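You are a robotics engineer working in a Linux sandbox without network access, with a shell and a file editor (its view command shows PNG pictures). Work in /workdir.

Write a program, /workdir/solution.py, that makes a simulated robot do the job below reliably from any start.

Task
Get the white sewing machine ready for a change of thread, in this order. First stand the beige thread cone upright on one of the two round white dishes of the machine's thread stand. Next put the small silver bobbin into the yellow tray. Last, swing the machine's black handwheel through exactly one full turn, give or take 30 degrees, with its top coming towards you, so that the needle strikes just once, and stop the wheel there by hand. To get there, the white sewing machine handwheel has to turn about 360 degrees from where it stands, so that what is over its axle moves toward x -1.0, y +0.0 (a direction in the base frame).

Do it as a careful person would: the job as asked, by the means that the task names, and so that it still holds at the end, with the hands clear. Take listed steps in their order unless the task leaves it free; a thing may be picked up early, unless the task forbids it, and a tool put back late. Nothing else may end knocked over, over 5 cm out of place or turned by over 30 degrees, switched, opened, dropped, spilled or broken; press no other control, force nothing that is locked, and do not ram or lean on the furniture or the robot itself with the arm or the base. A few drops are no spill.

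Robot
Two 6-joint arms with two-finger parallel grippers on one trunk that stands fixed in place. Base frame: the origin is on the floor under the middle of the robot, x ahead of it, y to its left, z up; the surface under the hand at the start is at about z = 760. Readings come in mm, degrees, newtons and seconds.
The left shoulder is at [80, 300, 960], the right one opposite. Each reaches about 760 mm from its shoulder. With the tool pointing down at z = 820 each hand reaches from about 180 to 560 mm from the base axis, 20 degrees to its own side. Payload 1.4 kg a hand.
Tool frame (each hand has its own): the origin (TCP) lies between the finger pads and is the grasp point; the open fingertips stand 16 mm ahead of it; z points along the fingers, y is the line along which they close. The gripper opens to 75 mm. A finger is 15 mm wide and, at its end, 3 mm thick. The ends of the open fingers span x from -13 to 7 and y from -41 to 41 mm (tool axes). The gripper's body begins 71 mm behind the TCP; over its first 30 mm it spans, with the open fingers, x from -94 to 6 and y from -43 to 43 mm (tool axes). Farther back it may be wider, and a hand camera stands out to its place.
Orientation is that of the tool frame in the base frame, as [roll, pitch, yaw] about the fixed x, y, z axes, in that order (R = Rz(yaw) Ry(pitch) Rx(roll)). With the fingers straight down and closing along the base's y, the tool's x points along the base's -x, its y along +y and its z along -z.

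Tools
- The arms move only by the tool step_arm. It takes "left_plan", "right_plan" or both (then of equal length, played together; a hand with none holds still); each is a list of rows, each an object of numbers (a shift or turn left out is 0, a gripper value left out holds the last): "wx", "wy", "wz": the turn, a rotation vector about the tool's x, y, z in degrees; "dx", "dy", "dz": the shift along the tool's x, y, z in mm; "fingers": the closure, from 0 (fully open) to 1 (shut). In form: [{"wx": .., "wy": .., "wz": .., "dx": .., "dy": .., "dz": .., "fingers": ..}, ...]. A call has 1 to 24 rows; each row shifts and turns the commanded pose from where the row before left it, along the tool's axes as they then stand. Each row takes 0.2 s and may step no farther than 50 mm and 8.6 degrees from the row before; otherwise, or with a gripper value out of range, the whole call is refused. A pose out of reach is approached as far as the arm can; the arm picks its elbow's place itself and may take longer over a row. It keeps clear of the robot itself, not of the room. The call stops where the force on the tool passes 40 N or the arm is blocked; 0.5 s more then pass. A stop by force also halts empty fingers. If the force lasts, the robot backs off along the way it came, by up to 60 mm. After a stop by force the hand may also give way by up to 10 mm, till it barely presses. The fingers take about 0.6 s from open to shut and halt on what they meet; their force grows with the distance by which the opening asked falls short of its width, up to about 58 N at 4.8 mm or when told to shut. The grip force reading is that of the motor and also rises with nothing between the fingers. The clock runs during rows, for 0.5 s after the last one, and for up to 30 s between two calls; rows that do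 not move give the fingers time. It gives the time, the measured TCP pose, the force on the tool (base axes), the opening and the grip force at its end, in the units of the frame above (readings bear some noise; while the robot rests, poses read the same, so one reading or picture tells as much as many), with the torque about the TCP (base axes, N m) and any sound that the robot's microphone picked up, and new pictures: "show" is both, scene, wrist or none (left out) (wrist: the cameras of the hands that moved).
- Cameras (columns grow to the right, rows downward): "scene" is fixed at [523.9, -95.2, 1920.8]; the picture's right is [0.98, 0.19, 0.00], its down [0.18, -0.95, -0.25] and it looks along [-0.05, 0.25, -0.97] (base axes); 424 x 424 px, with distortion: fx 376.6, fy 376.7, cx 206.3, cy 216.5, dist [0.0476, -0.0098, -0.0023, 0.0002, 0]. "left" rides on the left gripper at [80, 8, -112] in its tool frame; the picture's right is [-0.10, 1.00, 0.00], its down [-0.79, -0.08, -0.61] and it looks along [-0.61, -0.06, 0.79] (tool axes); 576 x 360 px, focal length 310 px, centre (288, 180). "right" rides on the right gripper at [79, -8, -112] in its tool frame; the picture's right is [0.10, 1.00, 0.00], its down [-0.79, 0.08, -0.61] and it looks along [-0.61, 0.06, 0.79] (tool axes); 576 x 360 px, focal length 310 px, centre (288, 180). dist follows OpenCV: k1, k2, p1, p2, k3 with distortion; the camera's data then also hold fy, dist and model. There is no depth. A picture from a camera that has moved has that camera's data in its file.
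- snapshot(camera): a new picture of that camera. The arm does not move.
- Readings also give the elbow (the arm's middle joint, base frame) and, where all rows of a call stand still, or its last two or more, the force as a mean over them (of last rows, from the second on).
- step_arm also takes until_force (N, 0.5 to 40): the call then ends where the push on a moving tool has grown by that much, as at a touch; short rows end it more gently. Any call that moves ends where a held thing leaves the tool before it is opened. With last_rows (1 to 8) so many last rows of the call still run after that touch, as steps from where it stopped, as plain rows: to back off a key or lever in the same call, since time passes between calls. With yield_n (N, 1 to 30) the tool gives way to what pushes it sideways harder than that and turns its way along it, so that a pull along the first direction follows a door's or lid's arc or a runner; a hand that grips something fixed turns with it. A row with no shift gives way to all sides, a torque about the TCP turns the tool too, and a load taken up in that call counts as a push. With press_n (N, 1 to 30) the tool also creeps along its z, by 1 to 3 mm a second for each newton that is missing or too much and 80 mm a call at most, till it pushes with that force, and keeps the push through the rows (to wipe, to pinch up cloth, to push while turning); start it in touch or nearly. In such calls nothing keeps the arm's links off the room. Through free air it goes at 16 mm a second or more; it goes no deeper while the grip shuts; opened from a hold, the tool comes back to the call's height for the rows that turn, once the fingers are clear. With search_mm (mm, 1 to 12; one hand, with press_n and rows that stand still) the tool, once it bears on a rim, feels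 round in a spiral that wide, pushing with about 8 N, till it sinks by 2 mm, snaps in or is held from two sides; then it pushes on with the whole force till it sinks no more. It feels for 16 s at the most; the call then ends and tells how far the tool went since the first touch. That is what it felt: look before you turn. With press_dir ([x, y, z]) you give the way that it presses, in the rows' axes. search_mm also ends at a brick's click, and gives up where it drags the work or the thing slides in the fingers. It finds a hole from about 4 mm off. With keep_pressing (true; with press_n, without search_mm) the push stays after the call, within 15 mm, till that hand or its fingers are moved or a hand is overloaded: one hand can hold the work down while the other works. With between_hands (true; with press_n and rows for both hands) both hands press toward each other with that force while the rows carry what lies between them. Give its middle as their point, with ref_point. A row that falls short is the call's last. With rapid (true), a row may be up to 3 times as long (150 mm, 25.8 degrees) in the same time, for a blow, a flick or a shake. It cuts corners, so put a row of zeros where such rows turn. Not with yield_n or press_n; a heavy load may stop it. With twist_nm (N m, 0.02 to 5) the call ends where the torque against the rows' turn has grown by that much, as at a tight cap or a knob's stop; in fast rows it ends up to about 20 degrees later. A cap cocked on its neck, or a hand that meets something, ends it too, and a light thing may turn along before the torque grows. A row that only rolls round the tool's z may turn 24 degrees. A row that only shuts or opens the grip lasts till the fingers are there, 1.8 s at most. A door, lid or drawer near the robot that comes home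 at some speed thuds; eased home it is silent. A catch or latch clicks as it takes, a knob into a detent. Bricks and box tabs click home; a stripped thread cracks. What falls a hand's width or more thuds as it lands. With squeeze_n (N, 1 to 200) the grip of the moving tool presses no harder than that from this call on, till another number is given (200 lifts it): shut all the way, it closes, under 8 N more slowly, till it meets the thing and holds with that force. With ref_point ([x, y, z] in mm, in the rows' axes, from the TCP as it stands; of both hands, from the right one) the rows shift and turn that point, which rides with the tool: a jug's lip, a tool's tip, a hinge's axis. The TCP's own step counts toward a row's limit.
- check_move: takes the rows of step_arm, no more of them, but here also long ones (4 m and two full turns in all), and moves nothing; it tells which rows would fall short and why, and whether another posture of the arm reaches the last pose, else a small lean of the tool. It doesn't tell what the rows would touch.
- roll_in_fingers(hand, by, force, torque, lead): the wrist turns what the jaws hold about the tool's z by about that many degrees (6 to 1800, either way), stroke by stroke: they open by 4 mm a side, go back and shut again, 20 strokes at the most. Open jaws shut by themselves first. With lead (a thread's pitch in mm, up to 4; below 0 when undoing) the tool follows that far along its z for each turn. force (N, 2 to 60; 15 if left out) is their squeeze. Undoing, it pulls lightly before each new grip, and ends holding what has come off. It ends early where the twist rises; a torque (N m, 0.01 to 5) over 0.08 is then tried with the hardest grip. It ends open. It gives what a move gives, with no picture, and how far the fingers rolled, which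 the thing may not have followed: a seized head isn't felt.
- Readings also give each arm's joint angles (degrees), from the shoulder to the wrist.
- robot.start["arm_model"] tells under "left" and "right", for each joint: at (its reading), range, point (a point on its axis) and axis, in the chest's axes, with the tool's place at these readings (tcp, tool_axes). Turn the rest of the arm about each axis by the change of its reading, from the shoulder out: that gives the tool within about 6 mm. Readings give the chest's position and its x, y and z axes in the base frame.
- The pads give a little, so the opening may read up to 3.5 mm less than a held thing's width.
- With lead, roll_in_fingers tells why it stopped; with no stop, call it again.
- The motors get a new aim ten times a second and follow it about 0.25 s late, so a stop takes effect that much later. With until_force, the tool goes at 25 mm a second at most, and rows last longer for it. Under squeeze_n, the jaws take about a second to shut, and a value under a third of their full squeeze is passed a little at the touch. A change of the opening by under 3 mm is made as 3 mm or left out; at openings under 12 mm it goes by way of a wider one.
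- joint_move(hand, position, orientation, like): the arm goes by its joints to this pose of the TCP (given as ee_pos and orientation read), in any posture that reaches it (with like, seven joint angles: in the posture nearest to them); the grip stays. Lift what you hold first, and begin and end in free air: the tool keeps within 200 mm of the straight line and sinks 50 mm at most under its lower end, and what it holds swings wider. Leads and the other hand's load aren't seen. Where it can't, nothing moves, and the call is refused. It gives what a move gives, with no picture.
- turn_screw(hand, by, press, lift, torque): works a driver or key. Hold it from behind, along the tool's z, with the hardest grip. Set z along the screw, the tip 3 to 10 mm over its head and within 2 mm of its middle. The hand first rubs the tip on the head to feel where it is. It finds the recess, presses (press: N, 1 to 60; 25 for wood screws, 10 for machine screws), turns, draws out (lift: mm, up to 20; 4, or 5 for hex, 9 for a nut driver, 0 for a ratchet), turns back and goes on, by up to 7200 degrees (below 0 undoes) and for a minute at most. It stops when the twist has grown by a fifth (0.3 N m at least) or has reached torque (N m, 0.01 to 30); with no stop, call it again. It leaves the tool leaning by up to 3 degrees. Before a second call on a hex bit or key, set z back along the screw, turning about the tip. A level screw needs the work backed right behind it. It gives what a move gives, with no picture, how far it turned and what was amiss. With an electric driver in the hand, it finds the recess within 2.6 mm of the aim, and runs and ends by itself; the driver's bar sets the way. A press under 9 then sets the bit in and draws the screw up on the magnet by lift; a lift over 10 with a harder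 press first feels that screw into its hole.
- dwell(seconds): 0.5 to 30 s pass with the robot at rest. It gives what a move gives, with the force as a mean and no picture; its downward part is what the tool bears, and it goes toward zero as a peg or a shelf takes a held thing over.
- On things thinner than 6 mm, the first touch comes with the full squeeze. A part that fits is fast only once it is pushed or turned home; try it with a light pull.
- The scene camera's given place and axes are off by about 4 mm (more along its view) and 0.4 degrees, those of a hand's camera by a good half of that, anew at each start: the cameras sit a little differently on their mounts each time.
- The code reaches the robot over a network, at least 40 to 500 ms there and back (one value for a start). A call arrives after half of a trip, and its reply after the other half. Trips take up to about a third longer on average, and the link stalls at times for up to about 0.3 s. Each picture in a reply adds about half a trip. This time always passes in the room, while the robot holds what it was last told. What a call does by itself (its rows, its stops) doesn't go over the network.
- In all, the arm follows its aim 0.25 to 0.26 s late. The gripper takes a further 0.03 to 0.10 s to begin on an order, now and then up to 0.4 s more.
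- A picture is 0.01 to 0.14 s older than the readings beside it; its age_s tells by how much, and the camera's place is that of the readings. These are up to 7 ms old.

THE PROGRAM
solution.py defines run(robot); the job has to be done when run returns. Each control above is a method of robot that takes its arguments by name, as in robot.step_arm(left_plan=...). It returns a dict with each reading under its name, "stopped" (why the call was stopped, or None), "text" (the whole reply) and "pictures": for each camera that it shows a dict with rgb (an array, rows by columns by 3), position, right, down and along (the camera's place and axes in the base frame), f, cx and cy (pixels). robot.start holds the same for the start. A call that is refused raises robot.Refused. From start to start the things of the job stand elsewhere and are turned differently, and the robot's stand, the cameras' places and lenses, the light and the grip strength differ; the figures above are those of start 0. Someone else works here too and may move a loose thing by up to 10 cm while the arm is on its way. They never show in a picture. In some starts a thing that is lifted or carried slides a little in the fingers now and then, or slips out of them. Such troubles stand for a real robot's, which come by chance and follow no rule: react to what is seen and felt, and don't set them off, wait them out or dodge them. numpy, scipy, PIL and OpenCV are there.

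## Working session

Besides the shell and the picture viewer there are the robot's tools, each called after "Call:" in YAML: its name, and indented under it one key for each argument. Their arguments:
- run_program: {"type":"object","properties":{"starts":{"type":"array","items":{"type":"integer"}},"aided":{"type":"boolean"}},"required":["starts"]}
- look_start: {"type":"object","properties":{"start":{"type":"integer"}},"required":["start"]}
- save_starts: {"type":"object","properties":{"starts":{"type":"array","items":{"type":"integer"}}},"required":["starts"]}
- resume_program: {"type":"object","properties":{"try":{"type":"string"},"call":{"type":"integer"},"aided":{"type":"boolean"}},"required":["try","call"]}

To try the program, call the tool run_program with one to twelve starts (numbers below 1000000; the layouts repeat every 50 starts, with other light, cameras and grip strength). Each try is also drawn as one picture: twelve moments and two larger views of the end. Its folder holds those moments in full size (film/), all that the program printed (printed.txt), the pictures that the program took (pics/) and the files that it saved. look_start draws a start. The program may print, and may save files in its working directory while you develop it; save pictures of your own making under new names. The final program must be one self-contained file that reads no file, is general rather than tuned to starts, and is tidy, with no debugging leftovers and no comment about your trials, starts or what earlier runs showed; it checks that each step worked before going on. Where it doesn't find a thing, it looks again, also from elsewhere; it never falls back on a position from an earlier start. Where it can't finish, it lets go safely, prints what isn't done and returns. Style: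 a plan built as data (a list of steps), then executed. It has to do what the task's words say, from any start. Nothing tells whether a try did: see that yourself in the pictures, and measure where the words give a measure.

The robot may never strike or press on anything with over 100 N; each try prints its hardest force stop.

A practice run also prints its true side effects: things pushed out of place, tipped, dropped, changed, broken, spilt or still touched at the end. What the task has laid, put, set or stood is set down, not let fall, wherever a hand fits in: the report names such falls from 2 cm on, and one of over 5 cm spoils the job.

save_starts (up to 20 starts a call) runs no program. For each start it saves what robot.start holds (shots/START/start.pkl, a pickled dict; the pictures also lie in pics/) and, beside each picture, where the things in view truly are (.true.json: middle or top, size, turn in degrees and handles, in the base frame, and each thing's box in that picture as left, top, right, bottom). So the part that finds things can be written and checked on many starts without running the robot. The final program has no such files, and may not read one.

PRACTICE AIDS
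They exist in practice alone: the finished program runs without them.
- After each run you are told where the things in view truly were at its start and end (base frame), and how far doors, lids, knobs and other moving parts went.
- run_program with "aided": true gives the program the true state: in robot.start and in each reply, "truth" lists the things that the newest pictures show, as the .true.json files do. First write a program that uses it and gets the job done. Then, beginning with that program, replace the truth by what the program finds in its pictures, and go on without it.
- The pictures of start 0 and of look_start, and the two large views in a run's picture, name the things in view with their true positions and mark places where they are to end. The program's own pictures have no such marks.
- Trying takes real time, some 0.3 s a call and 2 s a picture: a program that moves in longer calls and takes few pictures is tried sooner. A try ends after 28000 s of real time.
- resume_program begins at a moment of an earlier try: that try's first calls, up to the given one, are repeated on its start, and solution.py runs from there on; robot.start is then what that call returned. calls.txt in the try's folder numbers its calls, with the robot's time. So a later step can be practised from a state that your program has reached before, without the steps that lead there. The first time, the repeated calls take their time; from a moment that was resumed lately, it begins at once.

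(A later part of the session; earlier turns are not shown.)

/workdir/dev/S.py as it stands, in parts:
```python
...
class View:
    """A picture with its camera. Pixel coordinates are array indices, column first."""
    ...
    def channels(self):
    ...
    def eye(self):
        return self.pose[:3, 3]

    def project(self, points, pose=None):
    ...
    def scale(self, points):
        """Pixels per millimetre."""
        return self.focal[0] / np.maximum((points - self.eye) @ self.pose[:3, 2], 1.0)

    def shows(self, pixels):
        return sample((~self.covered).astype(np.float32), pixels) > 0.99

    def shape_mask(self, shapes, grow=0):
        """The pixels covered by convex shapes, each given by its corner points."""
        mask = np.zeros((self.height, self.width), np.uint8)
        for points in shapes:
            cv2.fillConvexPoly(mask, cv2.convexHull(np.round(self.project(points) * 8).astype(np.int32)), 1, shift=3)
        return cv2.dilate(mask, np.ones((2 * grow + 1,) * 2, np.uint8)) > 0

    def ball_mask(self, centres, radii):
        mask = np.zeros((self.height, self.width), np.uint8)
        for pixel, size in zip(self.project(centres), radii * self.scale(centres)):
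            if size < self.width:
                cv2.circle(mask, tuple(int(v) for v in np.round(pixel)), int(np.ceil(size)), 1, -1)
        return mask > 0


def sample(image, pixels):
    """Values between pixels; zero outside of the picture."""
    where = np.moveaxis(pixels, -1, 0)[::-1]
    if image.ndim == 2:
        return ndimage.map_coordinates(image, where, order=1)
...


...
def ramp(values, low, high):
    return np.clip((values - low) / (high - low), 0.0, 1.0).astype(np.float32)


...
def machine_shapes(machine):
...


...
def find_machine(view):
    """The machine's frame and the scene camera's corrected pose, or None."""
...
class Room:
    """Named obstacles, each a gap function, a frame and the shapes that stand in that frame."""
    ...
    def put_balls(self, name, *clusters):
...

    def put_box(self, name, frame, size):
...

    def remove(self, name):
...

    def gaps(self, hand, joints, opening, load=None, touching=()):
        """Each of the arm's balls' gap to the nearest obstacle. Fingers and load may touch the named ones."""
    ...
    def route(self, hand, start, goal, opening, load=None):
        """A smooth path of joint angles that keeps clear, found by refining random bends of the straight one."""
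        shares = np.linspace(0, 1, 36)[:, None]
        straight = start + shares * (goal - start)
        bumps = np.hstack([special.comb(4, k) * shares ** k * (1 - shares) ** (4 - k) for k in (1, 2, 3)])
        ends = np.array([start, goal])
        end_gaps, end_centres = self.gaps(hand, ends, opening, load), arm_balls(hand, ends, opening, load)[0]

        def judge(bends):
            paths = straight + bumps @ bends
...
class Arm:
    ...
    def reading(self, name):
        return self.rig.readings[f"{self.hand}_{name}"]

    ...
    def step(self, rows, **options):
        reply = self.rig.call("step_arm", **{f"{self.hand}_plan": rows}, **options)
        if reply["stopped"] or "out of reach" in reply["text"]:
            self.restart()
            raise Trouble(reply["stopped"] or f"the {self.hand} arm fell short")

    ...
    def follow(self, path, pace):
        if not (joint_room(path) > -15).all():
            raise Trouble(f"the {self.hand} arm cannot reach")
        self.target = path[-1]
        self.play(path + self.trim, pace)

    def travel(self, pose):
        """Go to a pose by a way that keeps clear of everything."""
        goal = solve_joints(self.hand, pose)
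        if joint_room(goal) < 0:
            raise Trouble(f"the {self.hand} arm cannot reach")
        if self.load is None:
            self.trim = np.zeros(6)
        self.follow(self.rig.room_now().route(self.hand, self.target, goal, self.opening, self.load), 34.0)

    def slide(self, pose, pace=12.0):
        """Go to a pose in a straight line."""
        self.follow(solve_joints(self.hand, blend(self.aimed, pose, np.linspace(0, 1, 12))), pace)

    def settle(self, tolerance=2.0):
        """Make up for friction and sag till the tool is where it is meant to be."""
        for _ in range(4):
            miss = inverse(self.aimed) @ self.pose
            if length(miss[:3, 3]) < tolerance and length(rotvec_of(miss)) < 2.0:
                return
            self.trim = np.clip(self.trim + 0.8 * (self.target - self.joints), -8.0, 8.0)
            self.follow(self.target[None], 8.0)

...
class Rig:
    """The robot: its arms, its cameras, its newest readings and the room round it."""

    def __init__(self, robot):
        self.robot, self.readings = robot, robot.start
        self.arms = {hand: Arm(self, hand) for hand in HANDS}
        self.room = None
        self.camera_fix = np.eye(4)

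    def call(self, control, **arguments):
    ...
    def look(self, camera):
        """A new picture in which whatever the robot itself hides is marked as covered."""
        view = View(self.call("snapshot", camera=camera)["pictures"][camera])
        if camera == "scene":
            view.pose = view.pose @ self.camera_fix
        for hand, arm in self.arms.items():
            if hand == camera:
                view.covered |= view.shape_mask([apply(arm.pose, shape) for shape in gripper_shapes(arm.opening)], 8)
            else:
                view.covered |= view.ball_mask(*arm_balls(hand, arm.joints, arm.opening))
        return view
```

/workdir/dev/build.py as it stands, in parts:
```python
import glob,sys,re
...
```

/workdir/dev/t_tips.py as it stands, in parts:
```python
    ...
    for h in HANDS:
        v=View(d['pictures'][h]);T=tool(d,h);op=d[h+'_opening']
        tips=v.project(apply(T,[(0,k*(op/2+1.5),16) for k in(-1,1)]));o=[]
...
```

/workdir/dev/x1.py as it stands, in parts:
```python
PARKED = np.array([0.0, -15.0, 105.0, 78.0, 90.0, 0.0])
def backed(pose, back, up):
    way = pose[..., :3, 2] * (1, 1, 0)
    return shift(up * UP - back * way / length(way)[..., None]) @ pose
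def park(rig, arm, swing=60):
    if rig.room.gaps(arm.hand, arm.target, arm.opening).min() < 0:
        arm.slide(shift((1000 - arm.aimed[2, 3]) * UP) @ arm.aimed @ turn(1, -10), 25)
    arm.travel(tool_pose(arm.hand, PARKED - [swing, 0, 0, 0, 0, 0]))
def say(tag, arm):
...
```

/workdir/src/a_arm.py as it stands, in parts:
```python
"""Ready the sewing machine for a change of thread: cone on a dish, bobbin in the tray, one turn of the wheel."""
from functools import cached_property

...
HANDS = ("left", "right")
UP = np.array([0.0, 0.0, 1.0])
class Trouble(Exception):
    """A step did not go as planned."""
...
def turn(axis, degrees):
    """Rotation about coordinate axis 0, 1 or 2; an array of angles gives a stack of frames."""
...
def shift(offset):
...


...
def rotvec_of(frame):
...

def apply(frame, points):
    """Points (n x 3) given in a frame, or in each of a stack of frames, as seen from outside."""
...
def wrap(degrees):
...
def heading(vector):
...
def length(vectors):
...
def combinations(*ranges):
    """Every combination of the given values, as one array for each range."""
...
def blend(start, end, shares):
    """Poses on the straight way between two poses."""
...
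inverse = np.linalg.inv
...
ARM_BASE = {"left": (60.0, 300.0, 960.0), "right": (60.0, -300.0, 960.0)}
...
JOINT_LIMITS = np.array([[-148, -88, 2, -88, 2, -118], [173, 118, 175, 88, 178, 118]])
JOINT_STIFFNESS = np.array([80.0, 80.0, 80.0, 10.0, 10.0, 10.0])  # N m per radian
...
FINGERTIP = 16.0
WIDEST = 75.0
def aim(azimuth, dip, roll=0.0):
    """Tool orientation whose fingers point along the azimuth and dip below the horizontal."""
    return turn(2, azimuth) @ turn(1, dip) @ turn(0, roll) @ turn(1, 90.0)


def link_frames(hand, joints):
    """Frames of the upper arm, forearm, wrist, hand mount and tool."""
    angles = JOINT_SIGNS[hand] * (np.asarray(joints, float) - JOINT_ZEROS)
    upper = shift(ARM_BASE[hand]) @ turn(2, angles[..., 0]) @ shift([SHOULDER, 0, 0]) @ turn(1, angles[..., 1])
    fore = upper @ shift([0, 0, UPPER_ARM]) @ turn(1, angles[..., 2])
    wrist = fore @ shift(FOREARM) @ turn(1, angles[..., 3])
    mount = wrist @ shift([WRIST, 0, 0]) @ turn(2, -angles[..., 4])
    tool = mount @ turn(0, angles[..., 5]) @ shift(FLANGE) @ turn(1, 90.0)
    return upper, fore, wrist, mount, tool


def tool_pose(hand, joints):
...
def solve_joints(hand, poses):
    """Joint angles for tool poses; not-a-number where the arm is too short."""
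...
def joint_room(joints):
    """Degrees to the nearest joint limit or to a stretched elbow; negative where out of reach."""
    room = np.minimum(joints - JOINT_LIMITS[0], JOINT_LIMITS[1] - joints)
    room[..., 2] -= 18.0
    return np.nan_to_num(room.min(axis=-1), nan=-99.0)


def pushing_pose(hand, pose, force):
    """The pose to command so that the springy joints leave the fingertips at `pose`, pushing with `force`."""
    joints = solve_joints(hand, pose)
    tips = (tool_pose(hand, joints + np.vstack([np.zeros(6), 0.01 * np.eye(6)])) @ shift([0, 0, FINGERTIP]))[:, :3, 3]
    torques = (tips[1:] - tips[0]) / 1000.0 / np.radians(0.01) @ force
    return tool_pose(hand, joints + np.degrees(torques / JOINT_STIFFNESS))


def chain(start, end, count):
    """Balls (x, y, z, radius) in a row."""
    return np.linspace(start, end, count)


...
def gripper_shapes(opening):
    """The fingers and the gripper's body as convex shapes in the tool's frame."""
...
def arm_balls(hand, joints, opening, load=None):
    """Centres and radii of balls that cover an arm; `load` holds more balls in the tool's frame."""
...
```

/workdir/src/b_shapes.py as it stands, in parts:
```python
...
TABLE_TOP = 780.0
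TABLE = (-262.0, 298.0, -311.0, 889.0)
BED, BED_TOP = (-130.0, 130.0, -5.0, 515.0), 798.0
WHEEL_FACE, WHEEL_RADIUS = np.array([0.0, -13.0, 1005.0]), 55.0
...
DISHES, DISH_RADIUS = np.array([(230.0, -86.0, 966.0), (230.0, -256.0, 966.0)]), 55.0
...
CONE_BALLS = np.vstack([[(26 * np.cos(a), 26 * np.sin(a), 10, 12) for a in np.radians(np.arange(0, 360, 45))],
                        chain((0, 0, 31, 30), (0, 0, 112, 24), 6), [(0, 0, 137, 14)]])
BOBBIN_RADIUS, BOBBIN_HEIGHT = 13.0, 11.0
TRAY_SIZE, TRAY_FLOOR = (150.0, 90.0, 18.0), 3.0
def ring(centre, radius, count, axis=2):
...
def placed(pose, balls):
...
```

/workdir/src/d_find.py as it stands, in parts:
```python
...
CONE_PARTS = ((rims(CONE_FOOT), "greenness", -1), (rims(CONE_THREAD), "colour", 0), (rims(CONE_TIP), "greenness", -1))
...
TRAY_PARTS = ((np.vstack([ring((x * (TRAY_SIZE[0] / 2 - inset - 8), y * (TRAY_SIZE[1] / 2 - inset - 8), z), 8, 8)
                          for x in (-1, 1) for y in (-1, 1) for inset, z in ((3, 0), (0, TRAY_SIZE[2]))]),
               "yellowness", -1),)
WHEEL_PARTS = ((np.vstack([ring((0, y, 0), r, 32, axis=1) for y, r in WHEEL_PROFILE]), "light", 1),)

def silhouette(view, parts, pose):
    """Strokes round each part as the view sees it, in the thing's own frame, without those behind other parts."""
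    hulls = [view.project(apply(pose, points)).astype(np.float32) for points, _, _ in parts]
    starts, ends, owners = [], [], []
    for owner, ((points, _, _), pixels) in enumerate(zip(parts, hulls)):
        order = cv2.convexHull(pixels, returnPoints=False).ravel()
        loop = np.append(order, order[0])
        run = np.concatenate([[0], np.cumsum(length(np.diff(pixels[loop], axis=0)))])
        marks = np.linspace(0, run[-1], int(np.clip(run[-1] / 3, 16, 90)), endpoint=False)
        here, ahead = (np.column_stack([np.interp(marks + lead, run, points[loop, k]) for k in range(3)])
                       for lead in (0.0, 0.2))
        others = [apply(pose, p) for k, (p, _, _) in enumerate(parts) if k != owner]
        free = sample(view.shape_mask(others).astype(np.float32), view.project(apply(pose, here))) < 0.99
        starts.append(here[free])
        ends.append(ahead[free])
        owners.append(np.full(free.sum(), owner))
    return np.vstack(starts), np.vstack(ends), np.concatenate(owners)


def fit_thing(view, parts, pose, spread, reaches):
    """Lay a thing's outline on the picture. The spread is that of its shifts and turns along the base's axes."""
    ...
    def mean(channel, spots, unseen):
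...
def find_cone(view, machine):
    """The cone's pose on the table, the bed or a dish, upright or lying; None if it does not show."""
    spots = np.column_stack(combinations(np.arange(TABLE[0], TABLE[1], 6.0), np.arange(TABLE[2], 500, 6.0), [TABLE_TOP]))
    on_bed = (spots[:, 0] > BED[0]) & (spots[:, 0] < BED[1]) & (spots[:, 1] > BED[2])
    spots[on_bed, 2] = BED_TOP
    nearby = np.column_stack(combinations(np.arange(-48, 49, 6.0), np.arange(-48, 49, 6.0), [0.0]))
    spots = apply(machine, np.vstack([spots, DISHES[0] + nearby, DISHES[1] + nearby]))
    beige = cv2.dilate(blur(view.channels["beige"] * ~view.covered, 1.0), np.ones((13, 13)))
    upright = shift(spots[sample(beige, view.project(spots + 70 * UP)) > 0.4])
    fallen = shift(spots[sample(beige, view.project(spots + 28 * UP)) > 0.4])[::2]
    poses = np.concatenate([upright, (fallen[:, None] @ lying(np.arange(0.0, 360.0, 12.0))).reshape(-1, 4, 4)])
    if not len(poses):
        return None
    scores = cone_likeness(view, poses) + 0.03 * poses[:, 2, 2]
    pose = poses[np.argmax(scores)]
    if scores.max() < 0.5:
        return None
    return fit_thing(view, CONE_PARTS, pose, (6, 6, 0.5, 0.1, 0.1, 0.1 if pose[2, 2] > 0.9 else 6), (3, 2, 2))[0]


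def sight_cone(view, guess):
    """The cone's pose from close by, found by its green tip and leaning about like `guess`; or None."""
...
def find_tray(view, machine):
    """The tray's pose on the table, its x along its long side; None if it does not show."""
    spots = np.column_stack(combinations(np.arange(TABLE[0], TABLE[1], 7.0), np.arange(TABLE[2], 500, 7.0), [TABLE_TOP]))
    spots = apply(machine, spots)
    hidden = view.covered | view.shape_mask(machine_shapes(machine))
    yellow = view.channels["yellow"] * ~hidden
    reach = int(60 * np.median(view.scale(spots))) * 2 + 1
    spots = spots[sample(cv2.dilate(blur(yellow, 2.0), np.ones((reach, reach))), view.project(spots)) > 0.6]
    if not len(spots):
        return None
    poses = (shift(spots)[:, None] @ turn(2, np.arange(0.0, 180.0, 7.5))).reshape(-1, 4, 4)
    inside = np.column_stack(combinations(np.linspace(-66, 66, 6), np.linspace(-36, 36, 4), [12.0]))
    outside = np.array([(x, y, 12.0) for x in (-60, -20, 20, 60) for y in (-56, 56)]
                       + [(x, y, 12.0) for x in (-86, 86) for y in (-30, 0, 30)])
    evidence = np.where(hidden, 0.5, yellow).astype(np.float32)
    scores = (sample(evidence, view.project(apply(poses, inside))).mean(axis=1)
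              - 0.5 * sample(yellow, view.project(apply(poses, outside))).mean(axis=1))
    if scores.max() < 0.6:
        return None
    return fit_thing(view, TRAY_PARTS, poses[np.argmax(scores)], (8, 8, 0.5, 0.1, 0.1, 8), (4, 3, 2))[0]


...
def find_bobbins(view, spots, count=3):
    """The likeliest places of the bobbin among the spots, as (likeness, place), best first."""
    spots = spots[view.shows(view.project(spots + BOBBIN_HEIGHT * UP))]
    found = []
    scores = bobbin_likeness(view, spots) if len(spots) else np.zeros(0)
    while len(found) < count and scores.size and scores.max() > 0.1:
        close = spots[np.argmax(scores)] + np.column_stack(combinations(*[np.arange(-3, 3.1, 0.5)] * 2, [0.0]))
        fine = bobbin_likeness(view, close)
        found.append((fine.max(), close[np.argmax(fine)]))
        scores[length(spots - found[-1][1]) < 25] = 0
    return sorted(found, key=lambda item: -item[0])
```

```bash
cd /workdir && python - <<'E'
p='/workdir/src/a_arm.py';s=open(p).read()
a=s.index('def pushing_pose');b=s.index('def chain')
s=s[:a]+'''def spring(hand, joints, force):
    """How far past their angles the springy joints must be told to go, for the fingertips to push with `force`."""
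    probes = joints[..., None, :] + np.vstack([np.zeros(6), 0.01 * np.eye(6)])
    tips = apply(tool_pose(hand, probes), [(0, 0, FINGERTIP)])[..., 0, :]
    levers = (tips[..., 1:, :] - tips[..., :1, :]) / 1000.0 / np.radians(0.01)
    return np.degrees((levers @ force[..., None])[..., 0] / JOINT_STIFFNESS)


'''+s[b:]
s=s.replace('''def link_frames(''','''def backed(pose, back, up):
    """The tool's pose drawn back on the level and raised."""
    ahead = pose[..., :3, 2] * (1, 1, 0)
    return shift(up * UP - back * ahead / np.maximum(length(ahead)[..., None], 1e-6)) @ pose


def link_frames(''')
s=s.replace("from functools import cached_property","from collections import namedtuple\nfrom functools import cached_property")
open(p,'w').write(s)

p='/workdir/src/d_find.py';s=open(p).read()
s=s.replace('''def silhouette(''','''def table_spots(machine, pitch):
    """A grid of places on the near part of the table and on the machine's bed."""
    spots = np.column_stack(combinations(np.arange(TABLE[0] + 4, TABLE[1], pitch), np.arange(TABLE[2] + 4, 450, pitch),
                                         [TABLE_TOP]))
    spots[(spots[:, 0] > BED[0]) & (spots[:, 0] < BED[1]) & (spots[:, 1] > BED[2]), 2] = BED_TOP
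    return apply(machine, spots)


def patch(middle, reach, pitch):
    """A level grid of places round a point."""
    steps = np.arange(-reach, reach + 0.01, pitch)
    return middle + np.column_stack(combinations(steps, steps, [0.0]))


def silhouette(''')
a=s.index("    spots = np.column_stack(combinations(np.arange(TABLE[0], TABLE[1], 6.0)");b=s.index("    beige = cv2.dilate")
s=s[:a]+"    spots = np.vstack([table_spots(machine, 6.0)] + [patch(dish, 48, 6) for dish in apply(machine, DISHES)])\n"+s[b:]
a=s.index("    spots = np.column_stack(combinations(np.arange(TABLE[0], TABLE[1], 7.0)");b=s.index("    hidden = view.covered | view.shape_mask(machine_shapes")
s=s[:a]+"    spots = table_spots(machine, 7.0)\n"+s[b:]
s=s.replace("spots[np.argmax(scores)] + np.column_stack(combinations(*[np.arange(-3, 3.1, 0.5)] * 2, [0.0]))","patch(spots[np.argmax(scores)], 3, 0.5)")
s+='''

def sight_wheel(view, guess, reach):
    """The frame of the wheel's face, no farther than `reach` from the guess; None if it does not show."""
    steps = np.arange(-reach, reach + 0.1, 3.0)
    poses = guess @ shift(np.column_stack(combinations(steps, steps[::2], steps)))

    def lightness(radius):
        pixels = view.project(apply(poses, ring((0, 3, 0), radius, 24, axis=1)))
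        return np.where(view.shows(pixels), ramp(sample(view.channels["light"], pixels), 0.25, 0.55), 0.4).mean(axis=1)

    pose = poses[np.argmax(lightness(WHEEL_RADIUS + 6) - lightness(WHEEL_RADIUS - 5) - lightness(WHEEL_RADIUS - 20))]
    pose, share = fit_thing(view, WHEEL_PARTS, pose, (reach / 3, reach / 4, reach / 3, 1, 0.1, 1), (10, 7, 5, 3, 2))
    return shift(pose[:3, 3] - guess[:3, 3]) @ guess if share > 0.6 else None


def spoke(angles, radii):
    """Points on the wheel's face; the angle runs from its top toward the operator."""
    angles = np.radians(angles)
    return np.stack([-radii * np.sin(angles), 0 * radii * angles, radii * np.cos(angles)], axis=-1)


def find_mark(view, wheel):
    """The angle of the white mark on the wheel's face, or None."""
    angles = np.arange(0.0, 360.0)
    pixels = view.project(apply(wheel, spoke(angles[:, None], np.arange(29.0, 47.0, 2.0)) - (0, 1, 0)))
    shown, light = view.shows(pixels), sample(view.channels["light"], pixels)
    flanks = [(np.roll(shown, k, axis=0), np.roll(light, k, axis=0)) for k in (-13, 13)]
    shown = shown & flanks[0][0] & flanks[1][0]
    contrast = (shown * ramp(light - np.maximum(flanks[0][1], flanks[1][1]), 0.15, 0.45)).sum(axis=1)
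    contrast = ndimage.gaussian_filter1d(contrast / np.maximum(shown.sum(axis=1), 4), 3.0, mode="wrap")
    return angles[np.argmax(contrast)] if contrast.max() > 0.45 else None


def fingertip_offset(view, tool, opening):
    """The shift of a hand camera that puts the fingertips where its picture shows them against a light ground."""
    tips = apply(tool, [(4.5, side * (opening / 2 + 2.3), FINGERTIP) for side in (-1, 1)])
    misses = []
    for column, row in view.project(tips):
        left, top = int(column) - 18, int(row) - 18
        window = view.channels["light"][top:top + 37, left:left + 37]
        ground, finger = np.median(window[:4]), window[-4:].min()
        if window[:4].min() < 0.75 * ground or finger > 0.5 * ground:
            return None
        rows, columns = np.nonzero(window < (ground + finger) / 2)
        misses.append((left + columns[rows <= rows.min() + 2].mean() - column, top + rows.min() - row))
    return -np.append(np.mean(misses, axis=0), 0) / view.scale(tips).mean() if np.ptp(misses, axis=0).max() < 9 else None
'''
open(p,'w').write(s)
E
cat > src/f_motion.py <<'E'


# ---------------------------------------------------------------- moving the arms

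PARKED = np.array([0.0, -15.0, 105.0, 78.0, 90.0, 0.0])


class Arm:
    """One arm. Its joints are springy: it is told its `target` angles, plus a `trim`, plus what its `push` takes."""

    def __init__(self, rig, hand):
        self.rig, self.hand = rig, hand
        self.load = None
        self.restart()

    def restart(self):
        self.command, self.target, self.trim, self.push = self.pose, self.joints, np.zeros(6), np.zeros(3)

    def reading(self, name):
        return self.rig.readings[f"{self.hand}_{name}"]

    @property
    def joints(self):
        return np.array(self.reading("joint angles"))[[0, 1, 3, 4, 5, 6]]

    @property
    def pose(self):
        roll, pitch, yaw = self.reading("orientation")
        return shift(self.reading("ee_pos")) @ turn(2, yaw) @ turn(1, pitch) @ turn(0, roll)

    @property
    def opening(self):
        return self.reading("opening")

    @property
    def aimed(self):
        return tool_pose(self.hand, self.target)

    def step(self, rows, **options):
        reply = self.rig.call("step_arm", **{f"{self.hand}_plan": rows}, **options)
        if reply["stopped"] or "out of reach" in reply["text"]:
            self.restart()
            raise Trouble(reply["stopped"] or f"the {self.hand} arm fell short")

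    def play(self, commands, pace):
        """Go through commanded joint angles in rows of about `pace` mm, starting and ending softly."""
        commands = np.clip(commands, JOINT_LIMITS[0] + (1, 1, 16, 1, 1, 1), JOINT_LIMITS[1] - 1)
        commands = np.vstack([solve_joints(self.hand, self.command), commands])
        commands = commands[np.isfinite(commands).all(axis=1)]
        poses = np.concatenate([self.command[None], tool_pose(self.hand, commands)])
        hops = inverse(poses[:-1]) @ poses[1:]
        run = np.cumsum(np.maximum(length(hops[:, :3, 3]), 6.0 * length(rotvec_of(hops))) + 1e-6)
        shares = np.linspace(0, 1, int(1.3 * run[-1] / pace) + 2)[1:]
        marks = run[-1] * (shares + np.sin(np.pi * shares / 2) ** 2) / 2
        poses = tool_pose(self.hand, np.column_stack([np.interp(marks, run, column) for column in commands.T]))
        for first in range(0, len(poses), 24):
            batch = poses[first:first + 24]
            hops = inverse(np.concatenate([self.command[None], batch[:-1]])) @ batch
            self.step([dict(zip(("dx", "dy", "dz", "wx", "wy", "wz"), map(float, row)))
                       for row in np.hstack([hops[:, :3, 3], rotvec_of(hops)])])
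            self.command = batch[-1]

    def follow(self, path, pace, push=None):
        """Go along a path of joint angles while the push changes evenly, or as given for each point."""
        if not (joint_room(path) > -8).all():
            raise Trouble(f"the {self.hand} arm cannot reach")
        pushes = push if np.ndim(push) == 2 else np.linspace(self.push, self.push if push is None else push, len(path))
        self.target, self.push = path[-1], pushes[-1]
        self.play(path + self.trim + spring(self.hand, path, pushes), pace)

    def travel(self, pose):
        """Go to a pose by a way that keeps clear of everything."""
        goal = solve_joints(self.hand, pose)
        if joint_room(goal) < -4:
            raise Trouble(f"the {self.hand} arm cannot reach")
        path = self.rig.room_now().route(self.hand, self.target, goal, self.opening, self.load)
        self.trim = np.zeros(6)
        self.follow(path, 34.0)

    def slide(self, pose, pace=12.0, push=None):
        """Go to a pose in a straight line."""
        self.follow(solve_joints(self.hand, blend(self.aimed, pose, np.linspace(0, 1, 12))), pace, push)

    def settle(self, tolerance=2.0):
        """Make up for friction and sag till the tool is where it is meant to be."""
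        for _ in range(4):
            miss = inverse(self.aimed) @ self.pose
            if length(miss[:3, 3]) < tolerance and length(rotvec_of(miss)) < 2.0:
                return
            self.trim = np.clip(self.trim + 0.8 * (self.target - self.joints), -5.0, 5.0)
            self.follow(self.target[None], 8.0)

    def lower_to_touch(self, depth):
        """Lower the tool bit by bit till it is held up; tells whether it was, within the depth."""
        heights = [self.pose[2, 3]]
        for _ in range(int(depth / 6) + 3):
            self.slide(shift(-6 * UP) @ self.aimed)
            heights.append(self.pose[2, 3])
            if len(heights) > 3 and heights[-3] - heights[-1] < 3 and heights[-1] > self.aimed[2, 3] + 9:
                return True
        return False

    def rest(self, push=(0.0, 0.0, 0.0)):
        """Aim at where the tool is, so that it bears nothing and does not spring away on letting go."""
        self.trim, self.push = np.zeros(6), np.array(push, float)
        self.follow(self.joints[None], 10.0)

    def fingers(self, opening, squeeze=200.0):
        self.step([{"fingers": float(np.clip(1.0 - opening / WIDEST, 0, 1))}], squeeze_n=squeeze)

    def park(self):
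        """Fold the arm up where it hides least of the table from the scene camera."""
        room, view = self.rig.room_now(), self.rig.overview
        if room.gaps(self.hand, self.target, self.opening).min() < -10 and self.aimed[2, 3] < 990:
            self.slide(shift((1000 - self.aimed[2, 3]) * UP) @ self.aimed @ turn(1, -10.0), 25.0)
        options = PARKED - np.outer((10, 35, 60, 85), np.eye(6)[0])
        pixels = view.project(table_spots(self.rig.machine, 30.0))
        hidden = [sample(view.ball_mask(*arm_balls(self.hand, joints, WIDEST)).astype(np.float32), pixels).sum()
                  for joints in options]
        best = options[np.argmin(hidden + 2.0 * np.arange(len(options)))]
        if np.abs(best - self.target).max() > 1:
            self.travel(tool_pose(self.hand, best))


class Rig:
    """The robot: its arms, its cameras, its newest readings and the room round it."""

    def __init__(self, robot):
        self.robot, self.readings = robot, robot.start
        self.arms = {hand: Arm(self, hand) for hand in HANDS}
        self.camera_fixes = {camera: np.eye(4) for camera in ("scene", *HANDS)}
        self.machine = self.room = self.overview = None

    def call(self, control, **arguments):
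        try:
            reply = getattr(self.robot, control)(**arguments)
        except self.robot.Refused as refusal:
            raise Trouble(f"the robot refused: {refusal}") from refusal
        self.readings = {**self.readings, **reply}
        return reply

    def room_now(self):
        for hand, arm in self.arms.items():
            self.room.put_balls(hand, *np.array_split(np.column_stack(arm_balls(hand, arm.joints, arm.opening)), 8))
        return self.room

    def look(self, camera):
        """A new picture in which whatever the robot itself hides is marked as covered."""
        view = View(self.call("snapshot", camera=camera)["pictures"][camera])
        view.pose = view.pose @ self.camera_fixes[camera]
        for hand, arm in self.arms.items():
            if hand == camera:
                view.covered |= view.shape_mask([apply(arm.pose, shape) for shape in gripper_shapes(arm.opening)], 8)
            else:
                view.covered |= view.ball_mask(*arm_balls(hand, arm.joints, arm.opening))
        return view

    def park(self):
        for arm in self.arms.values():
            arm.park()
E
cat > src/g_job.py <<'E'


# ---------------------------------------------------------------- the job's state and the survey

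class Job:
    """What is known about the things, and which arm is at work."""

    def __init__(self, robot):
        self.rig = Rig(robot)
        self.arm = None
        self.cone = self.tray = self.bobbin = None
        self.bobbin_guesses = []
        self.drift = np.zeros(3)     # from where the scene camera sees the cone to where the hand finds it
        self.lean = np.eye(4)        # how an upright thing seems to lean to the hand at work
        self.hold = None             # the pose of the held thing in the tool's frame
        self.mark, self.turned = None, 0.0

    def note(self, tag, **kw):  # DEV
        self.rig.robot.note(tag, hand=self.arm and self.arm.hand, fixes=dict(self.rig.camera_fixes), M=self.rig.machine, **kw)  # DEV
        print(f"{self.rig.readings['time']:.0f}", tag, *[f"{k}={np.round(v[:3, 3] if np.shape(v) == (4, 4) else v, 2) if v is not None and not isinstance(v, str) else v}" for k, v in kw.items()])  # DEV

    def use(self, hand):
        """Put an arm to work and the other one out of the way."""
        for other in set(HANDS) - {hand}:
            self.rig.arms[other].park()
        self.arm = self.rig.arms[hand]
        return self.arm


def locate_machine(job):
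    rig = job.rig
    rig.camera_fixes["scene"] = np.eye(4)
    for _ in range(3):
        view = rig.look("scene")
        found = find_machine(view)
        if found is not None:
            rig.machine, rig.camera_fixes["scene"] = found[0], inverse(view.pose) @ found[1]
            view.pose, rig.room = found[1], Room(found[0])
            return take_stock(job, view)
    raise Trouble("the sewing machine does not show")


def take_stock(job, view):
    """Note where the loose things are in a scene picture, and keep clear of them."""
    rig = job.rig
    rig.overview = view
    job.cone, job.tray = find_cone(view, rig.machine), find_tray(view, rig.machine)
    if job.cone is not None:
        rig.room.put_balls("cone", placed(job.cone, CONE_BALLS))
        view.covered = view.covered | view.shape_mask([apply(job.cone, part[0]) for part in CONE_PARTS], 1)
    if job.tray is not None:
        rig.room.put_box("tray", job.tray, TRAY_SIZE)
    view.covered = view.covered | view.shape_mask(machine_shapes(rig.machine))
    job.bobbin_guesses = [place for _, place in find_bobbins(view, table_spots(rig.machine, 3.0), 4)]
    if job.bobbin_guesses:
        rig.room.put_box("bobbin", shift(job.bobbin_guesses[0]), (2 * BOBBIN_RADIUS, 2 * BOBBIN_RADIUS, BOBBIN_HEIGHT))
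    job.note("stock", cone=job.cone, tray=job.tray, bobbin=job.bobbin_guesses[0])  # DEV


def survey(job):
    job.rig.park()
    take_stock(job, job.rig.look("scene"))


def park_arms(job):
    job.rig.park()
E
cat > src/h_cone.py <<'E'


# ---------------------------------------------------------------- the cone

GRIP_HEIGHT, CONE_WEIGHT = 108.0, 2.4
AZIMUTHS = np.arange(-130.0, 131.0, 10.0)
PICK_STAGES = ((85.0, 30.0), (40.0, 8.0), (0.0, 0.0))  # (back, up) from the grip
PLACE_STAGES = ((0.0, 35.0), (0.0, 0.0), (75.0, 15.0))


def side_grip(azimuth, dip):
    """The tool's pose in the frame of an upright cone."""
    return shift(GRIP_HEIGHT * UP) @ aim(azimuth, dip) @ shift([0, 0, 2.0])


def staged(poses, stages):
    return np.stack([backed(poses, back, up) for back, up in stages], axis=-3)


def best_placing(job, hand, hold, lean):
    """The easiest tool pose that stands the held cone on a dish, and its ease.

    At the end of the arm's reach the cone may be a little short of the middle and tipped back.
    """
    dish, azimuth, tip, short = combinations((0, 1), AZIMUTHS, (0.0, 3.0, 6.0, 9.0, 12.0), (0.0, 5.0, 10.0))
    level_hold = hold @ turn(2, heading(inverse(hold)[:3, 2]))
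    feet = shift(apply(job.rig.machine, DISHES)[dish] + job.drift) @ turn(2, azimuth) @ shift(np.outer(short, (-1, 0, 0)))
    poses = feet @ lean @ turn(1, -tip) @ inverse(level_hold)
    ease = job.rig.room_now().ease(hand, staged(poses, PLACE_STAGES), WIDEST)
    sideways = np.abs(wrap(azimuth - heading(feet[:, :3, 3] - ARM_BASE[hand])))
    scores = np.minimum(ease, 0.7) - 0.025 * tip - 0.01 * short - 0.001 * sideways
    return poses[np.argmax(scores)], scores.max()


def choose_cone_grip(job):
    options = []
    job.rig.room.remove("cone")
    for hand in HANDS:
        for dip in (10.0, 13.0, 16.0, 20.0):
            grips = shift(job.cone[:3, 3]) @ side_grip(AZIMUTHS, dip)
            sideways = np.abs(wrap(AZIMUTHS - heading(job.cone[:3, 3] - ARM_BASE[hand])))
            picking = job.rig.room_now().ease(hand, staged(grips, PICK_STAGES), WIDEST) - 0.001 * sideways
            placing = best_placing(job, hand, inverse(side_grip(0.0, dip)), np.eye(4))[1]
            options.append((min(picking.max(), placing + 0.2) + 0.2 * (picking.max() + placing), hand,
                            AZIMUTHS[np.argmax(picking)], dip))
    job.rig.room.put_balls("cone", placed(job.cone, CONE_BALLS))
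    job.note("cone grip", best=max(options)[0], which=max(options)[1], az=max(options)[2], dip=max(options)[3])  # DEV
    if max(options)[0] < 0:
        raise Trouble("neither arm reaches both the cone and a dish")
    return max(options)[1:]


def take_cone(job):
    if job.cone is None:
        raise Trouble("the cone does not show")
    if job.cone[2, 2] < 0.9:
        raise Trouble("the cone lies on its side")
    job.drift = np.zeros(3)
    hand, azimuth, dip = choose_cone_grip(job)
    arm, rig, grip, cone = job.use(hand), job.rig, side_grip(azimuth, dip), shift(job.cone[:3, 3])
    arm.travel(backed(cone @ grip, *PICK_STAGES[0]))
    for number, stage in enumerate(PICK_STAGES):
        arm.slide(backed(cone @ grip, *stage))
        arm.settle(3.0)
        seen = sight_cone(rig.look(hand), cone)
        job.note("cone seen", cone=cone, seen=seen, lean=seen is not None and np.degrees(seen[:2, 2]))  # DEV
        if seen is None or length(apply(seen, [GRIP_HEIGHT * UP]) - apply(cone, [GRIP_HEIGHT * UP])) > (40, 15, 12)[number]:
            raise Trouble("the cone is not where it was")
        cone = seen
    arm.slide(cone @ grip)
    arm.settle()
    arm.fingers(0.0, 30.0)
    seen = sight_cone(rig.look(hand), cone)
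    job.note("cone gripped", cone=cone, seen=seen, opening=arm.opening)  # DEV
    if seen is None or not 36 < arm.opening < 54:
        raise Trouble("the fingers missed the cone")
    job.drift = (apply(cone, [70 * UP]) - apply(job.cone, [70 * UP]))[0] * (1, 1, 0)
    job.lean = turn(2, -azimuth) @ shift(-cone[:3, 3]) @ cone @ turn(2, azimuth)
    job.hold = inverse(arm.pose) @ seen
    arm.load = placed(job.hold, CONE_BALLS)
    rig.room.remove("cone")
    arm.slide(arm.aimed, push=CONE_WEIGHT * UP)
    arm.slide(backed(arm.aimed, 8.0, 30.0))
    arm.settle(5.0)
    check_cone_hold(job)


def check_cone_hold(job):
    """See that the cone is still in the fingers, and how it sits there."""
    arm = job.arm
    seen = sight_cone(job.rig.look(arm.hand), arm.pose @ job.hold)
    job.note("cone held", cone=arm.pose @ job.hold, seen=seen, opening=arm.opening, hold=seen is not None and apply(inverse(arm.pose) @ seen, [GRIP_HEIGHT * UP])[0], turn=seen is not None and rotvec_of(inverse(arm.pose) @ seen @ inverse(job.hold)))  # DEV
    if arm.opening < 12:
        raise Trouble("the cone slipped out of the fingers")
    if seen is not None:
        job.hold = inverse(arm.pose) @ seen
        arm.load = placed(job.hold, CONE_BALLS)


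def stand_cone(job):
    arm, rig = job.arm, job.rig
    for _ in range(3):
        hold = job.hold
        place, ease = best_placing(job, arm.hand, hold, job.lean)
        job.note("placing", place=place, ease=ease, tilt=np.degrees((place @ hold)[:2, 2]), drift=job.drift)  # DEV
        arm.travel(backed(place, *PLACE_STAGES[0]))
        arm.settle(4.0)
        check_cone_hold(job)
        if length(job.hold[:3, 3] - hold[:3, 3]) < 10:
            break
    arm.slide(backed(place, 0.0, 14.0))
    if not arm.lower_to_touch(45.0):
        raise Trouble("the cone did not meet the dish")
    arm.rest(-0.5 * UP)
    job.note("cone down", miss=arm.pose[:3, 3] - place[:3, 3], opening=arm.opening)  # DEV
    rig.room.put_balls("cone", placed(arm.pose @ job.hold, CONE_BALLS))
    arm.fingers(0.0, 4.0)
    arm.fingers(WIDEST)
    arm.load = job.hold = None
    arm.slide(backed(arm.pose, *PLACE_STAGES[2]), push=np.zeros(3))


def cone_stands_on_dish(job):
    if job.cone is None or job.cone[2, 2] < 0.9:
        return False
    misses = job.cone[:3, 3] - apply(job.rig.machine, DISHES)
    return bool(np.any((length(misses[:, :2]) < 30) & (np.abs(misses[:, 2]) < 20)))
E
cat > src/i_bobbin.py <<'E'


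# ---------------------------------------------------------------- the bobbin

PINCH = shift([3.0, 0.0, -FINGERTIP + 5.0])  # from the middle of the pinched bobbin to the tool
BOBBIN_OPENING = 56.0


def top_grips(place, azimuths, dips):
    return shift(place + 7.0 * UP) @ aim(azimuths, dips) @ PINCH


def best_top_grip(job, hand, place, dip, opening):
    azimuths = np.arange(-180.0, 180.0, 10.0)
    grips = top_grips(place, azimuths, dip)
    stages = staged(grips, ((0, 0), (0, 30), (0, 70)))
    room = job.rig.room_now()
    ease = room.ease(hand, stages, opening, touching=("table", "tray", "bobbin"))
    ease -= 0.001 * np.abs(wrap(azimuths - heading(place - ARM_BASE[hand])))
    return ease.max(), azimuths[np.argmax(ease)]


def choose_bobbin_grip(job, place):
    options = []
    for hand in HANDS:
        for dip in (90.0, 80.0, 70.0, 60.0, 50.0):
            picking, azimuth = best_top_grip(job, hand, place, dip, BOBBIN_OPENING)
            laying = best_top_grip(job, hand, job.tray[:3, 3], dip, 40.0)[0]
            options.append((min(picking, laying, 0.7) - 0.005 * abs(dip - 80), hand, azimuth, dip))
    job.note("bobbin grip", best=max(options)[0], which=max(options)[1], az=max(options)[2], dip=max(options)[3])  # DEV
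    if max(options)[0] < -0.15:
        raise Trouble("neither arm reaches both the bobbin and the tray")
    return max(options)[1:]


def sight_bobbin(job, place, reach):
    view = job.rig.look(job.arm.hand)
    found = find_bobbins(view, patch(place, reach, 1.5), 2)
    job.note("bobbin seen", guess=place, seen=found[0][1] if found else None, scores=[f[0] for f in found])  # DEV
    return found[0][1] if found and found[0][0] > 0.55 else None


def take_bobbin(job):
    if job.tray is None or not job.bobbin_guesses:
        raise Trouble("the tray or the bobbin does not show")
    place = job.bobbin_guesses[0]
    hand, azimuth, dip = choose_bobbin_grip(job, place)
    arm, rig = job.use(hand), job.rig
    arm.travel(backed(top_grips(place, azimuth, dip), 0, 70.0))
    arm.fingers(BOBBIN_OPENING)
    arm.settle(4.0)
    offset = fingertip_offset(rig.look(hand), arm.pose, arm.opening)
    job.note("mount", offset=offset)  # DEV
    if offset is not None:
        rig.camera_fixes[hand] = rig.camera_fixes[hand] @ shift(offset)
    for height, reach in ((70.0, 45.0), (28.0, 18.0)):
        arm.slide(backed(top_grips(place, azimuth, dip), 0, height))
        arm.settle()
        place = sight_bobbin(job, place, reach)
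        if place is None:
            raise Trouble("the bobbin is not where it seemed to be")
    grip = top_grips(place, azimuth, dip)
    arm.slide(backed(grip, 0, 14.0))
    arm.settle(1.5)
    touched = arm.lower_to_touch(30.0)
    job.note("table", touched=touched, miss=arm.pose[:3, 3] - grip[:3, 3])  # DEV
    sight_bobbin(job, place, 15)
    arm.rest()
    arm.fingers(0.0, 20.0)
    job.note("bobbin gripped", opening=arm.opening)  # DEV
    arm.slide(backed(arm.aimed, 0, 50.0))
    rig.look(hand)
    job.note("bobbin lifted", opening=arm.opening)  # DEV
    if not 8 < arm.opening < 30:
        raise Trouble("the fingers missed the bobbin")
    job.dip = dip
    rig.room.remove("bobbin")


def lay_bobbin(job):
    arm, rig, tray = job.arm, job.rig, job.tray
    azimuth = best_top_grip(job, arm.hand, tray[:3, 3], job.dip, 40.0)[1]
    arm.travel(backed(top_grips(tray[:3, 3], azimuth, job.dip), 0, 70.0))
    arm.settle(4.0)
    seen, share = fit_thing(rig.look(arm.hand), TRAY_PARTS, tray, (15, 15, 8, 4, 4, 6), (30, 20, 12, 8, 4, 3))
    job.note("tray seen", tray=tray, seen=seen, share=share, opening=arm.opening)  # DEV
    place = np.append(seen[:2, 3], tray[2, 3] + TRAY_FLOOR)
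    arm.slide(backed(top_grips(place, azimuth, job.dip), 0, 14.0))
    arm.settle(3.0)
    touched = arm.lower_to_touch(30.0)
    job.note("tray floor", touched=touched, height=arm.pose[2, 3] - top_grips(place, azimuth, job.dip)[2, 3])  # DEV
    arm.rest()
    arm.fingers(42.0)
    arm.slide(backed(arm.aimed, 0, 70.0))
    arm.fingers(WIDEST)
    job.bobbin = sight_bobbin(job, place, 30.0)


def bobbin_lies_in_tray(job):
    return job.bobbin is not None
E
cat > src/j_wheel.py <<'E'


# ---------------------------------------------------------------- the handwheel
# The shut fingertips press on the wheel's face, a quarter turn from its white mark, and take it round like a crank.

CRANK_RADIUS, CRANK_LEAD = 37.0, 90.0
NAIL = np.array([-9.0, 0.0, FINGERTIP])  # the point of the fingertips that meets the wheel


def crank_poses(wheel, slant, angles, gap, radius=CRANK_RADIUS):
    return wheel @ shift(spoke(np.asarray(angles, float), radius) - (0, gap, 0)) @ slant @ shift(-NAIL)


def choose_crank(job, wheel):
    """The hand, and its orientation in the wheel's frame, that go round most easily."""
    azimuths, dips = combinations(np.arange(45.0, 116.0, 5.0), (10.0, 15.0, 20.0, 25.0, 30.0))
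    slants = aim(azimuths, dips)
    poses = np.stack([crank_poses(wheel, slants, angle, gap) for angle in range(0, 360, 45) for gap in (0.0, 60.0)], axis=1)
    options = []
    for hand in HANDS:
        ease = job.rig.room_now().ease(hand, poses, 0.0, touching=("wheel", "machine"))
        scores = np.minimum(ease, 0.8) - 0.006 * np.abs(azimuths - 80) - 0.01 * np.abs(dips - 20)
        options.append((scores.max(), hand, np.argmax(scores)))
    score, hand, best = max(options)
    job.note("crank", score=score, which=hand, az=azimuths[best], dip=dips[best])  # DEV
    if score < -0.3:
        raise Trouble("neither arm reaches the wheel")
    return hand, slants[best]


def read_wheel(job, wheel, reach, advance=0.0):
    """Look at the wheel and add up how far its mark has gone. Gives its frame and whether the mark showed."""
    view = job.rig.look(job.arm.hand)
    seen = sight_wheel(view, wheel, reach)
    mark = None if seen is None else find_mark(view, seen)
    if mark is not None:
        if job.mark is not None:
            job.turned += wrap(mark - job.mark - advance / 2) + advance / 2
        job.mark = mark
    nail = apply(inverse(wheel if seen is None else seen) @ job.arm.pose, [NAIL])[0]  # DEV
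    job.note("wheel", wheel=wheel, seen=seen, mark=mark, turned=job.turned, true=[x["now"] for x in job.rig.readings.get("truth", []) if "handwheel" in x["name"]], nail=[np.hypot(nail[0], nail[2]), np.degrees(np.arctan2(-nail[0], nail[2])) % 360, nail[1]])  # DEV
    return seen, mark is not None


def turn_wheel(job):
    wheel = job.rig.machine @ shift(WHEEL_FACE)
    hand, slant = choose_crank(job, wheel)
    arm = job.use(hand)
    arm.fingers(0.0, 15.0)
    arm.travel(crank_poses(wheel, slant, 45.0, 70.0, 30.0))
    arm.settle(4.0)
    wheel, marked = read_wheel(job, wheel, 36.0)
    if not marked:
        raise Trouble("the wheel's mark does not show")
    angle = job.mark + CRANK_LEAD
    arm.slide(crank_poses(wheel, slant, angle, 20.0), 20.0)
    arm.settle()
    wheel = read_wheel(job, wheel, 12.0)[0]
    arm.slide(crank_poses(wheel, slant, angle, 2.0))
    press = 13.0
    arm.slide(crank_poses(wheel, slant, angle, 0.0), push=press * wheel[:3, 1])
    unseen = 0.0
    for _ in range(30):
        seen, marked = read_wheel(job, wheel, 9.0, unseen)
        wheel = wheel if seen is None else seen
        unseen = 0.0 if marked else unseen
        if job.turned + unseen > 357:
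            break
        advance = np.clip(0.7 * (360 - job.turned - unseen), 4.0, 30.0)
        angles = angle + advance * np.linspace(0, 1, 7)[1:]
        pushes = (press * np.array([0, 1, 0]) + spoke(angles + 90, 2.0)) @ wheel[:3, :3].T
        arm.follow(solve_joints(hand, crank_poses(wheel, slant, angles, 0.0)), 6.0, pushes)
        angle, unseen = angles[-1], unseen + advance
    arm.rest(press * wheel[:3, 1])
    arm.slide(arm.aimed, push=np.zeros(3))
    arm.slide(shift(-30 * wheel[:3, 1]) @ arm.aimed)
    arm.slide(crank_poses(wheel, slant, 45.0, 70.0, 30.0), 20.0)
    read_wheel(job, wheel, 20.0)


def wheel_has_turned(job):
    return abs(job.turned - 360) < 12
E
cat > src/k_run.py <<'E'


# ---------------------------------------------------------------- the plan

Step = namedtuple("Step", "name actions is_done tries")

PLAN = [Step("find the sewing machine", (locate_machine, park_arms, locate_machine), lambda job: job.rig.room is not None, 1),
        Step("stand the thread cone on a dish", (take_cone, stand_cone, survey), cone_stands_on_dish, 3),
        Step("put the bobbin into the tray", (take_bobbin, lay_bobbin), bobbin_lies_in_tray, 3),
        Step("turn the handwheel once", (turn_wheel, park_arms), wheel_has_turned, 2)]


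def back_off(job):
    arm = job.arm
    if arm is not None:
        arm.restart() if False else None
        arm.load = job.hold = None
        arm.rest()
        arm.fingers(WIDEST)
        arm.slide(backed(arm.aimed, 50.0 * (arm.aimed[2, 2] > -0.6), 40.0))
    survey(job)


def carry_out(job, step):
    for _ in range(step.tries):
        if step.is_done(job):
            return True
        try:
            for action in step.actions:
                action(job)
        except Trouble as trouble:
            print(f"{step.name}: {trouble}")
            back_off(job)
    return step.is_done(job)


def run(robot):
    job = Job(robot)
    for number, step in enumerate(PLAN):
        if not carry_out(job, step):
            print("Not done:", "; ".join(later.name for later in PLAN[number:]))
            return
    print("Done.")
E
python dev/build.py dev; python -c "import sys;sys.path.insert(0,'dev');import S"
```

```text
(no output)
```

Call:
run_program:
  starts: [0]
  aided: true

```text
start 0: the program ran to its end; ended at 72 s after 48 calls; force stops 0; side effects: cone is still touched; picture: runs/013_start0/film.png
truly, at the start (base frame, mm): thread cone middle [620.0, 99.0, 853.0], turned -20.0 degrees; white sewing machine thread stand top [765.0, 180.0, 966.0], turned -90.0 degrees; bobbin middle [325.0, 120.0, 785.0], turned 125.0 degrees; finished tray top [356.0, 254.0, 783.0], turned 63.0 degrees; white sewing machine handwheel middle [535.0, 351.0, 1005.0], turned to -0.0 degrees (shut 0.0, open 360.0); parts tray middle [356.0, 254.0, 789.0], turned 63.0 degrees; notepad middle [420.0, -340.0, 764.0], turned 100.0 degrees; white sewing machine stitch dial middle [465.0, 435.0, 930.0], turned to 90.0 degrees (shut 0.0, open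 180.0); white sewing machine reverse lever middle [457.0, 448.0, 855.0], turned to 0.0 degrees (shut 0.0, open 30.0); oil can middle [500.0, -200.0, 853.0], turned 130.0 degrees; thread cone middle [380.0, -70.0, 845.0], turned 177.0 degrees; seam tape roll middle [550.0, -80.0, 766.0], turned 90.0 degrees; thread cone middle [680.0, -220.0, 833.0], turned -179.0 degrees; tape measure middle [700.0, -390.0, 793.0], turned 120.0 degrees; thread cone middle [700.0, -100.0, 833.0], turned 27.0 degrees; cardboard core middle [560.0, -580.0, 660.0], turned 90.0 degrees
truly, at the end (base frame, mm): thread cone middle [751.0, 265.0, 1083.0], turned -10.0 degrees; white sewing machine thread stand top [765.0, 180.0, 966.0], turned -90.0 degrees; bobbin middle [325.0, 120.0, 785.0], turned 125.0 degrees; finished tray top [356.0, 254.0, 783.0], turned 63.0 degrees; white sewing machine handwheel middle [535.0, 351.0, 1005.0], turned to -0.0 degrees (shut 0.0, open 360.0); notepad middle [420.0, -340.0, 764.0], turned 100.0 degrees; oil can middle [500.0, -200.0, 853.0], turned 130.0 degrees; thread cone middle [380.0, -70.0, 845.0], turned 177.0 degrees
truly, parts that move: white sewing machine handwheel turns from 0 (shut) to 360 (open) degrees: -0 at the start, -0 to -0 on the way, -0 at the end; white sewing machine stitch dial turns from 0 (shut) to 180 (open) degrees: 90 at the start, 90 to 90 on the way, 90 at the end; white sewing machine reverse lever turns from 0 (shut) to 30 (open) degrees: 0 at the start, 0 to 0 on the way, 0 at the end
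0 stock cone=[610.6 101.3 780. ] tray=[344.  253.6 780. ] bobbin=[313.7 120.5 780. ]
11 stock cone=[610.4 101.3 780. ] tray=[344.1 254.  780. ] bobbin=[313.6 121.  780. ]
11 cone grip best=1.07 which=left az=-20.0 dip=16.0
21 cone seen cone=[610.4 101.3 780. ] seen=[636.4  89.8 766.6] lean=[-8.3  5. ]
23 cone seen cone=[636.4  89.8 766.6] seen=[625.9 102.  767.5] lean=[ 2.7 -0.8]
26 cone seen cone=[625.9 102.  767.5] seen=[620.2 102.2 772.3] lean=[ 3.6 -0.8]
31 cone gripped cone=[620.2 102.2 772.3] seen=None opening=42.1
stand the thread cone on a dish: the fingers missed the cone
41 stock cone=[610.5 101.2 780. ] tray=[344.1 254.1 780. ] bobbin=[314.1 121.  780. ]
41 cone grip best=1.07 which=left az=-20.0 dip=16.0
50 cone seen cone=[610.5 101.2 780. ] seen=[628.1  96.2 765.1] lean=[-2.3  1. ]
52 cone seen cone=[628.1  96.2 765.1] seen=[618.5 101.6 767.2] lean=[ 3.9 -1.2]
55 cone seen cone=[618.5 101.6 767.2] seen=[618.  105.6 770.9] lean=[ 4.2 -1.1]
61 cone gripped cone=[618.  105.6 770.9] seen=[616.7 105.1 771.4] opening=43.2
65 cone held cone=[608.6 108.5 800.1] seen=[609.1 107.4 800.8] opening=43.2 hold=[ 1.6 -0.3 -2.1] turn=[-0.8  0.  -0.3]
65 placing place=[ 755.9  269.1 1074.9] ease=0.42 tilt=[-4.6 -0.4] drift=[12.7  3.  -0. ]
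Traceback (most recent call last):
  File "solution.py", line 983, in note
    print(f"{self.rig.readings['time']:.0f}", tag, *[f"{k}={np.round(v[:3, 3] if np.shape(v) == (4, 4) else v, 2) if v is not None and not isinstance(v, str) else v}" for k, v in kw.items()])  # DEV
                                                            ~~~~~~~~^^^^^^^^^^^^^^^^^^^^^^^^^^^^^^^^^^^^^^^^^^^^^
numpy._core._exceptions._UFuncOutputCastingError: Cannot cast ufunc 'multiply' output from dtype('float64') to dtype('bool') with casting rule 'same_kind'
```

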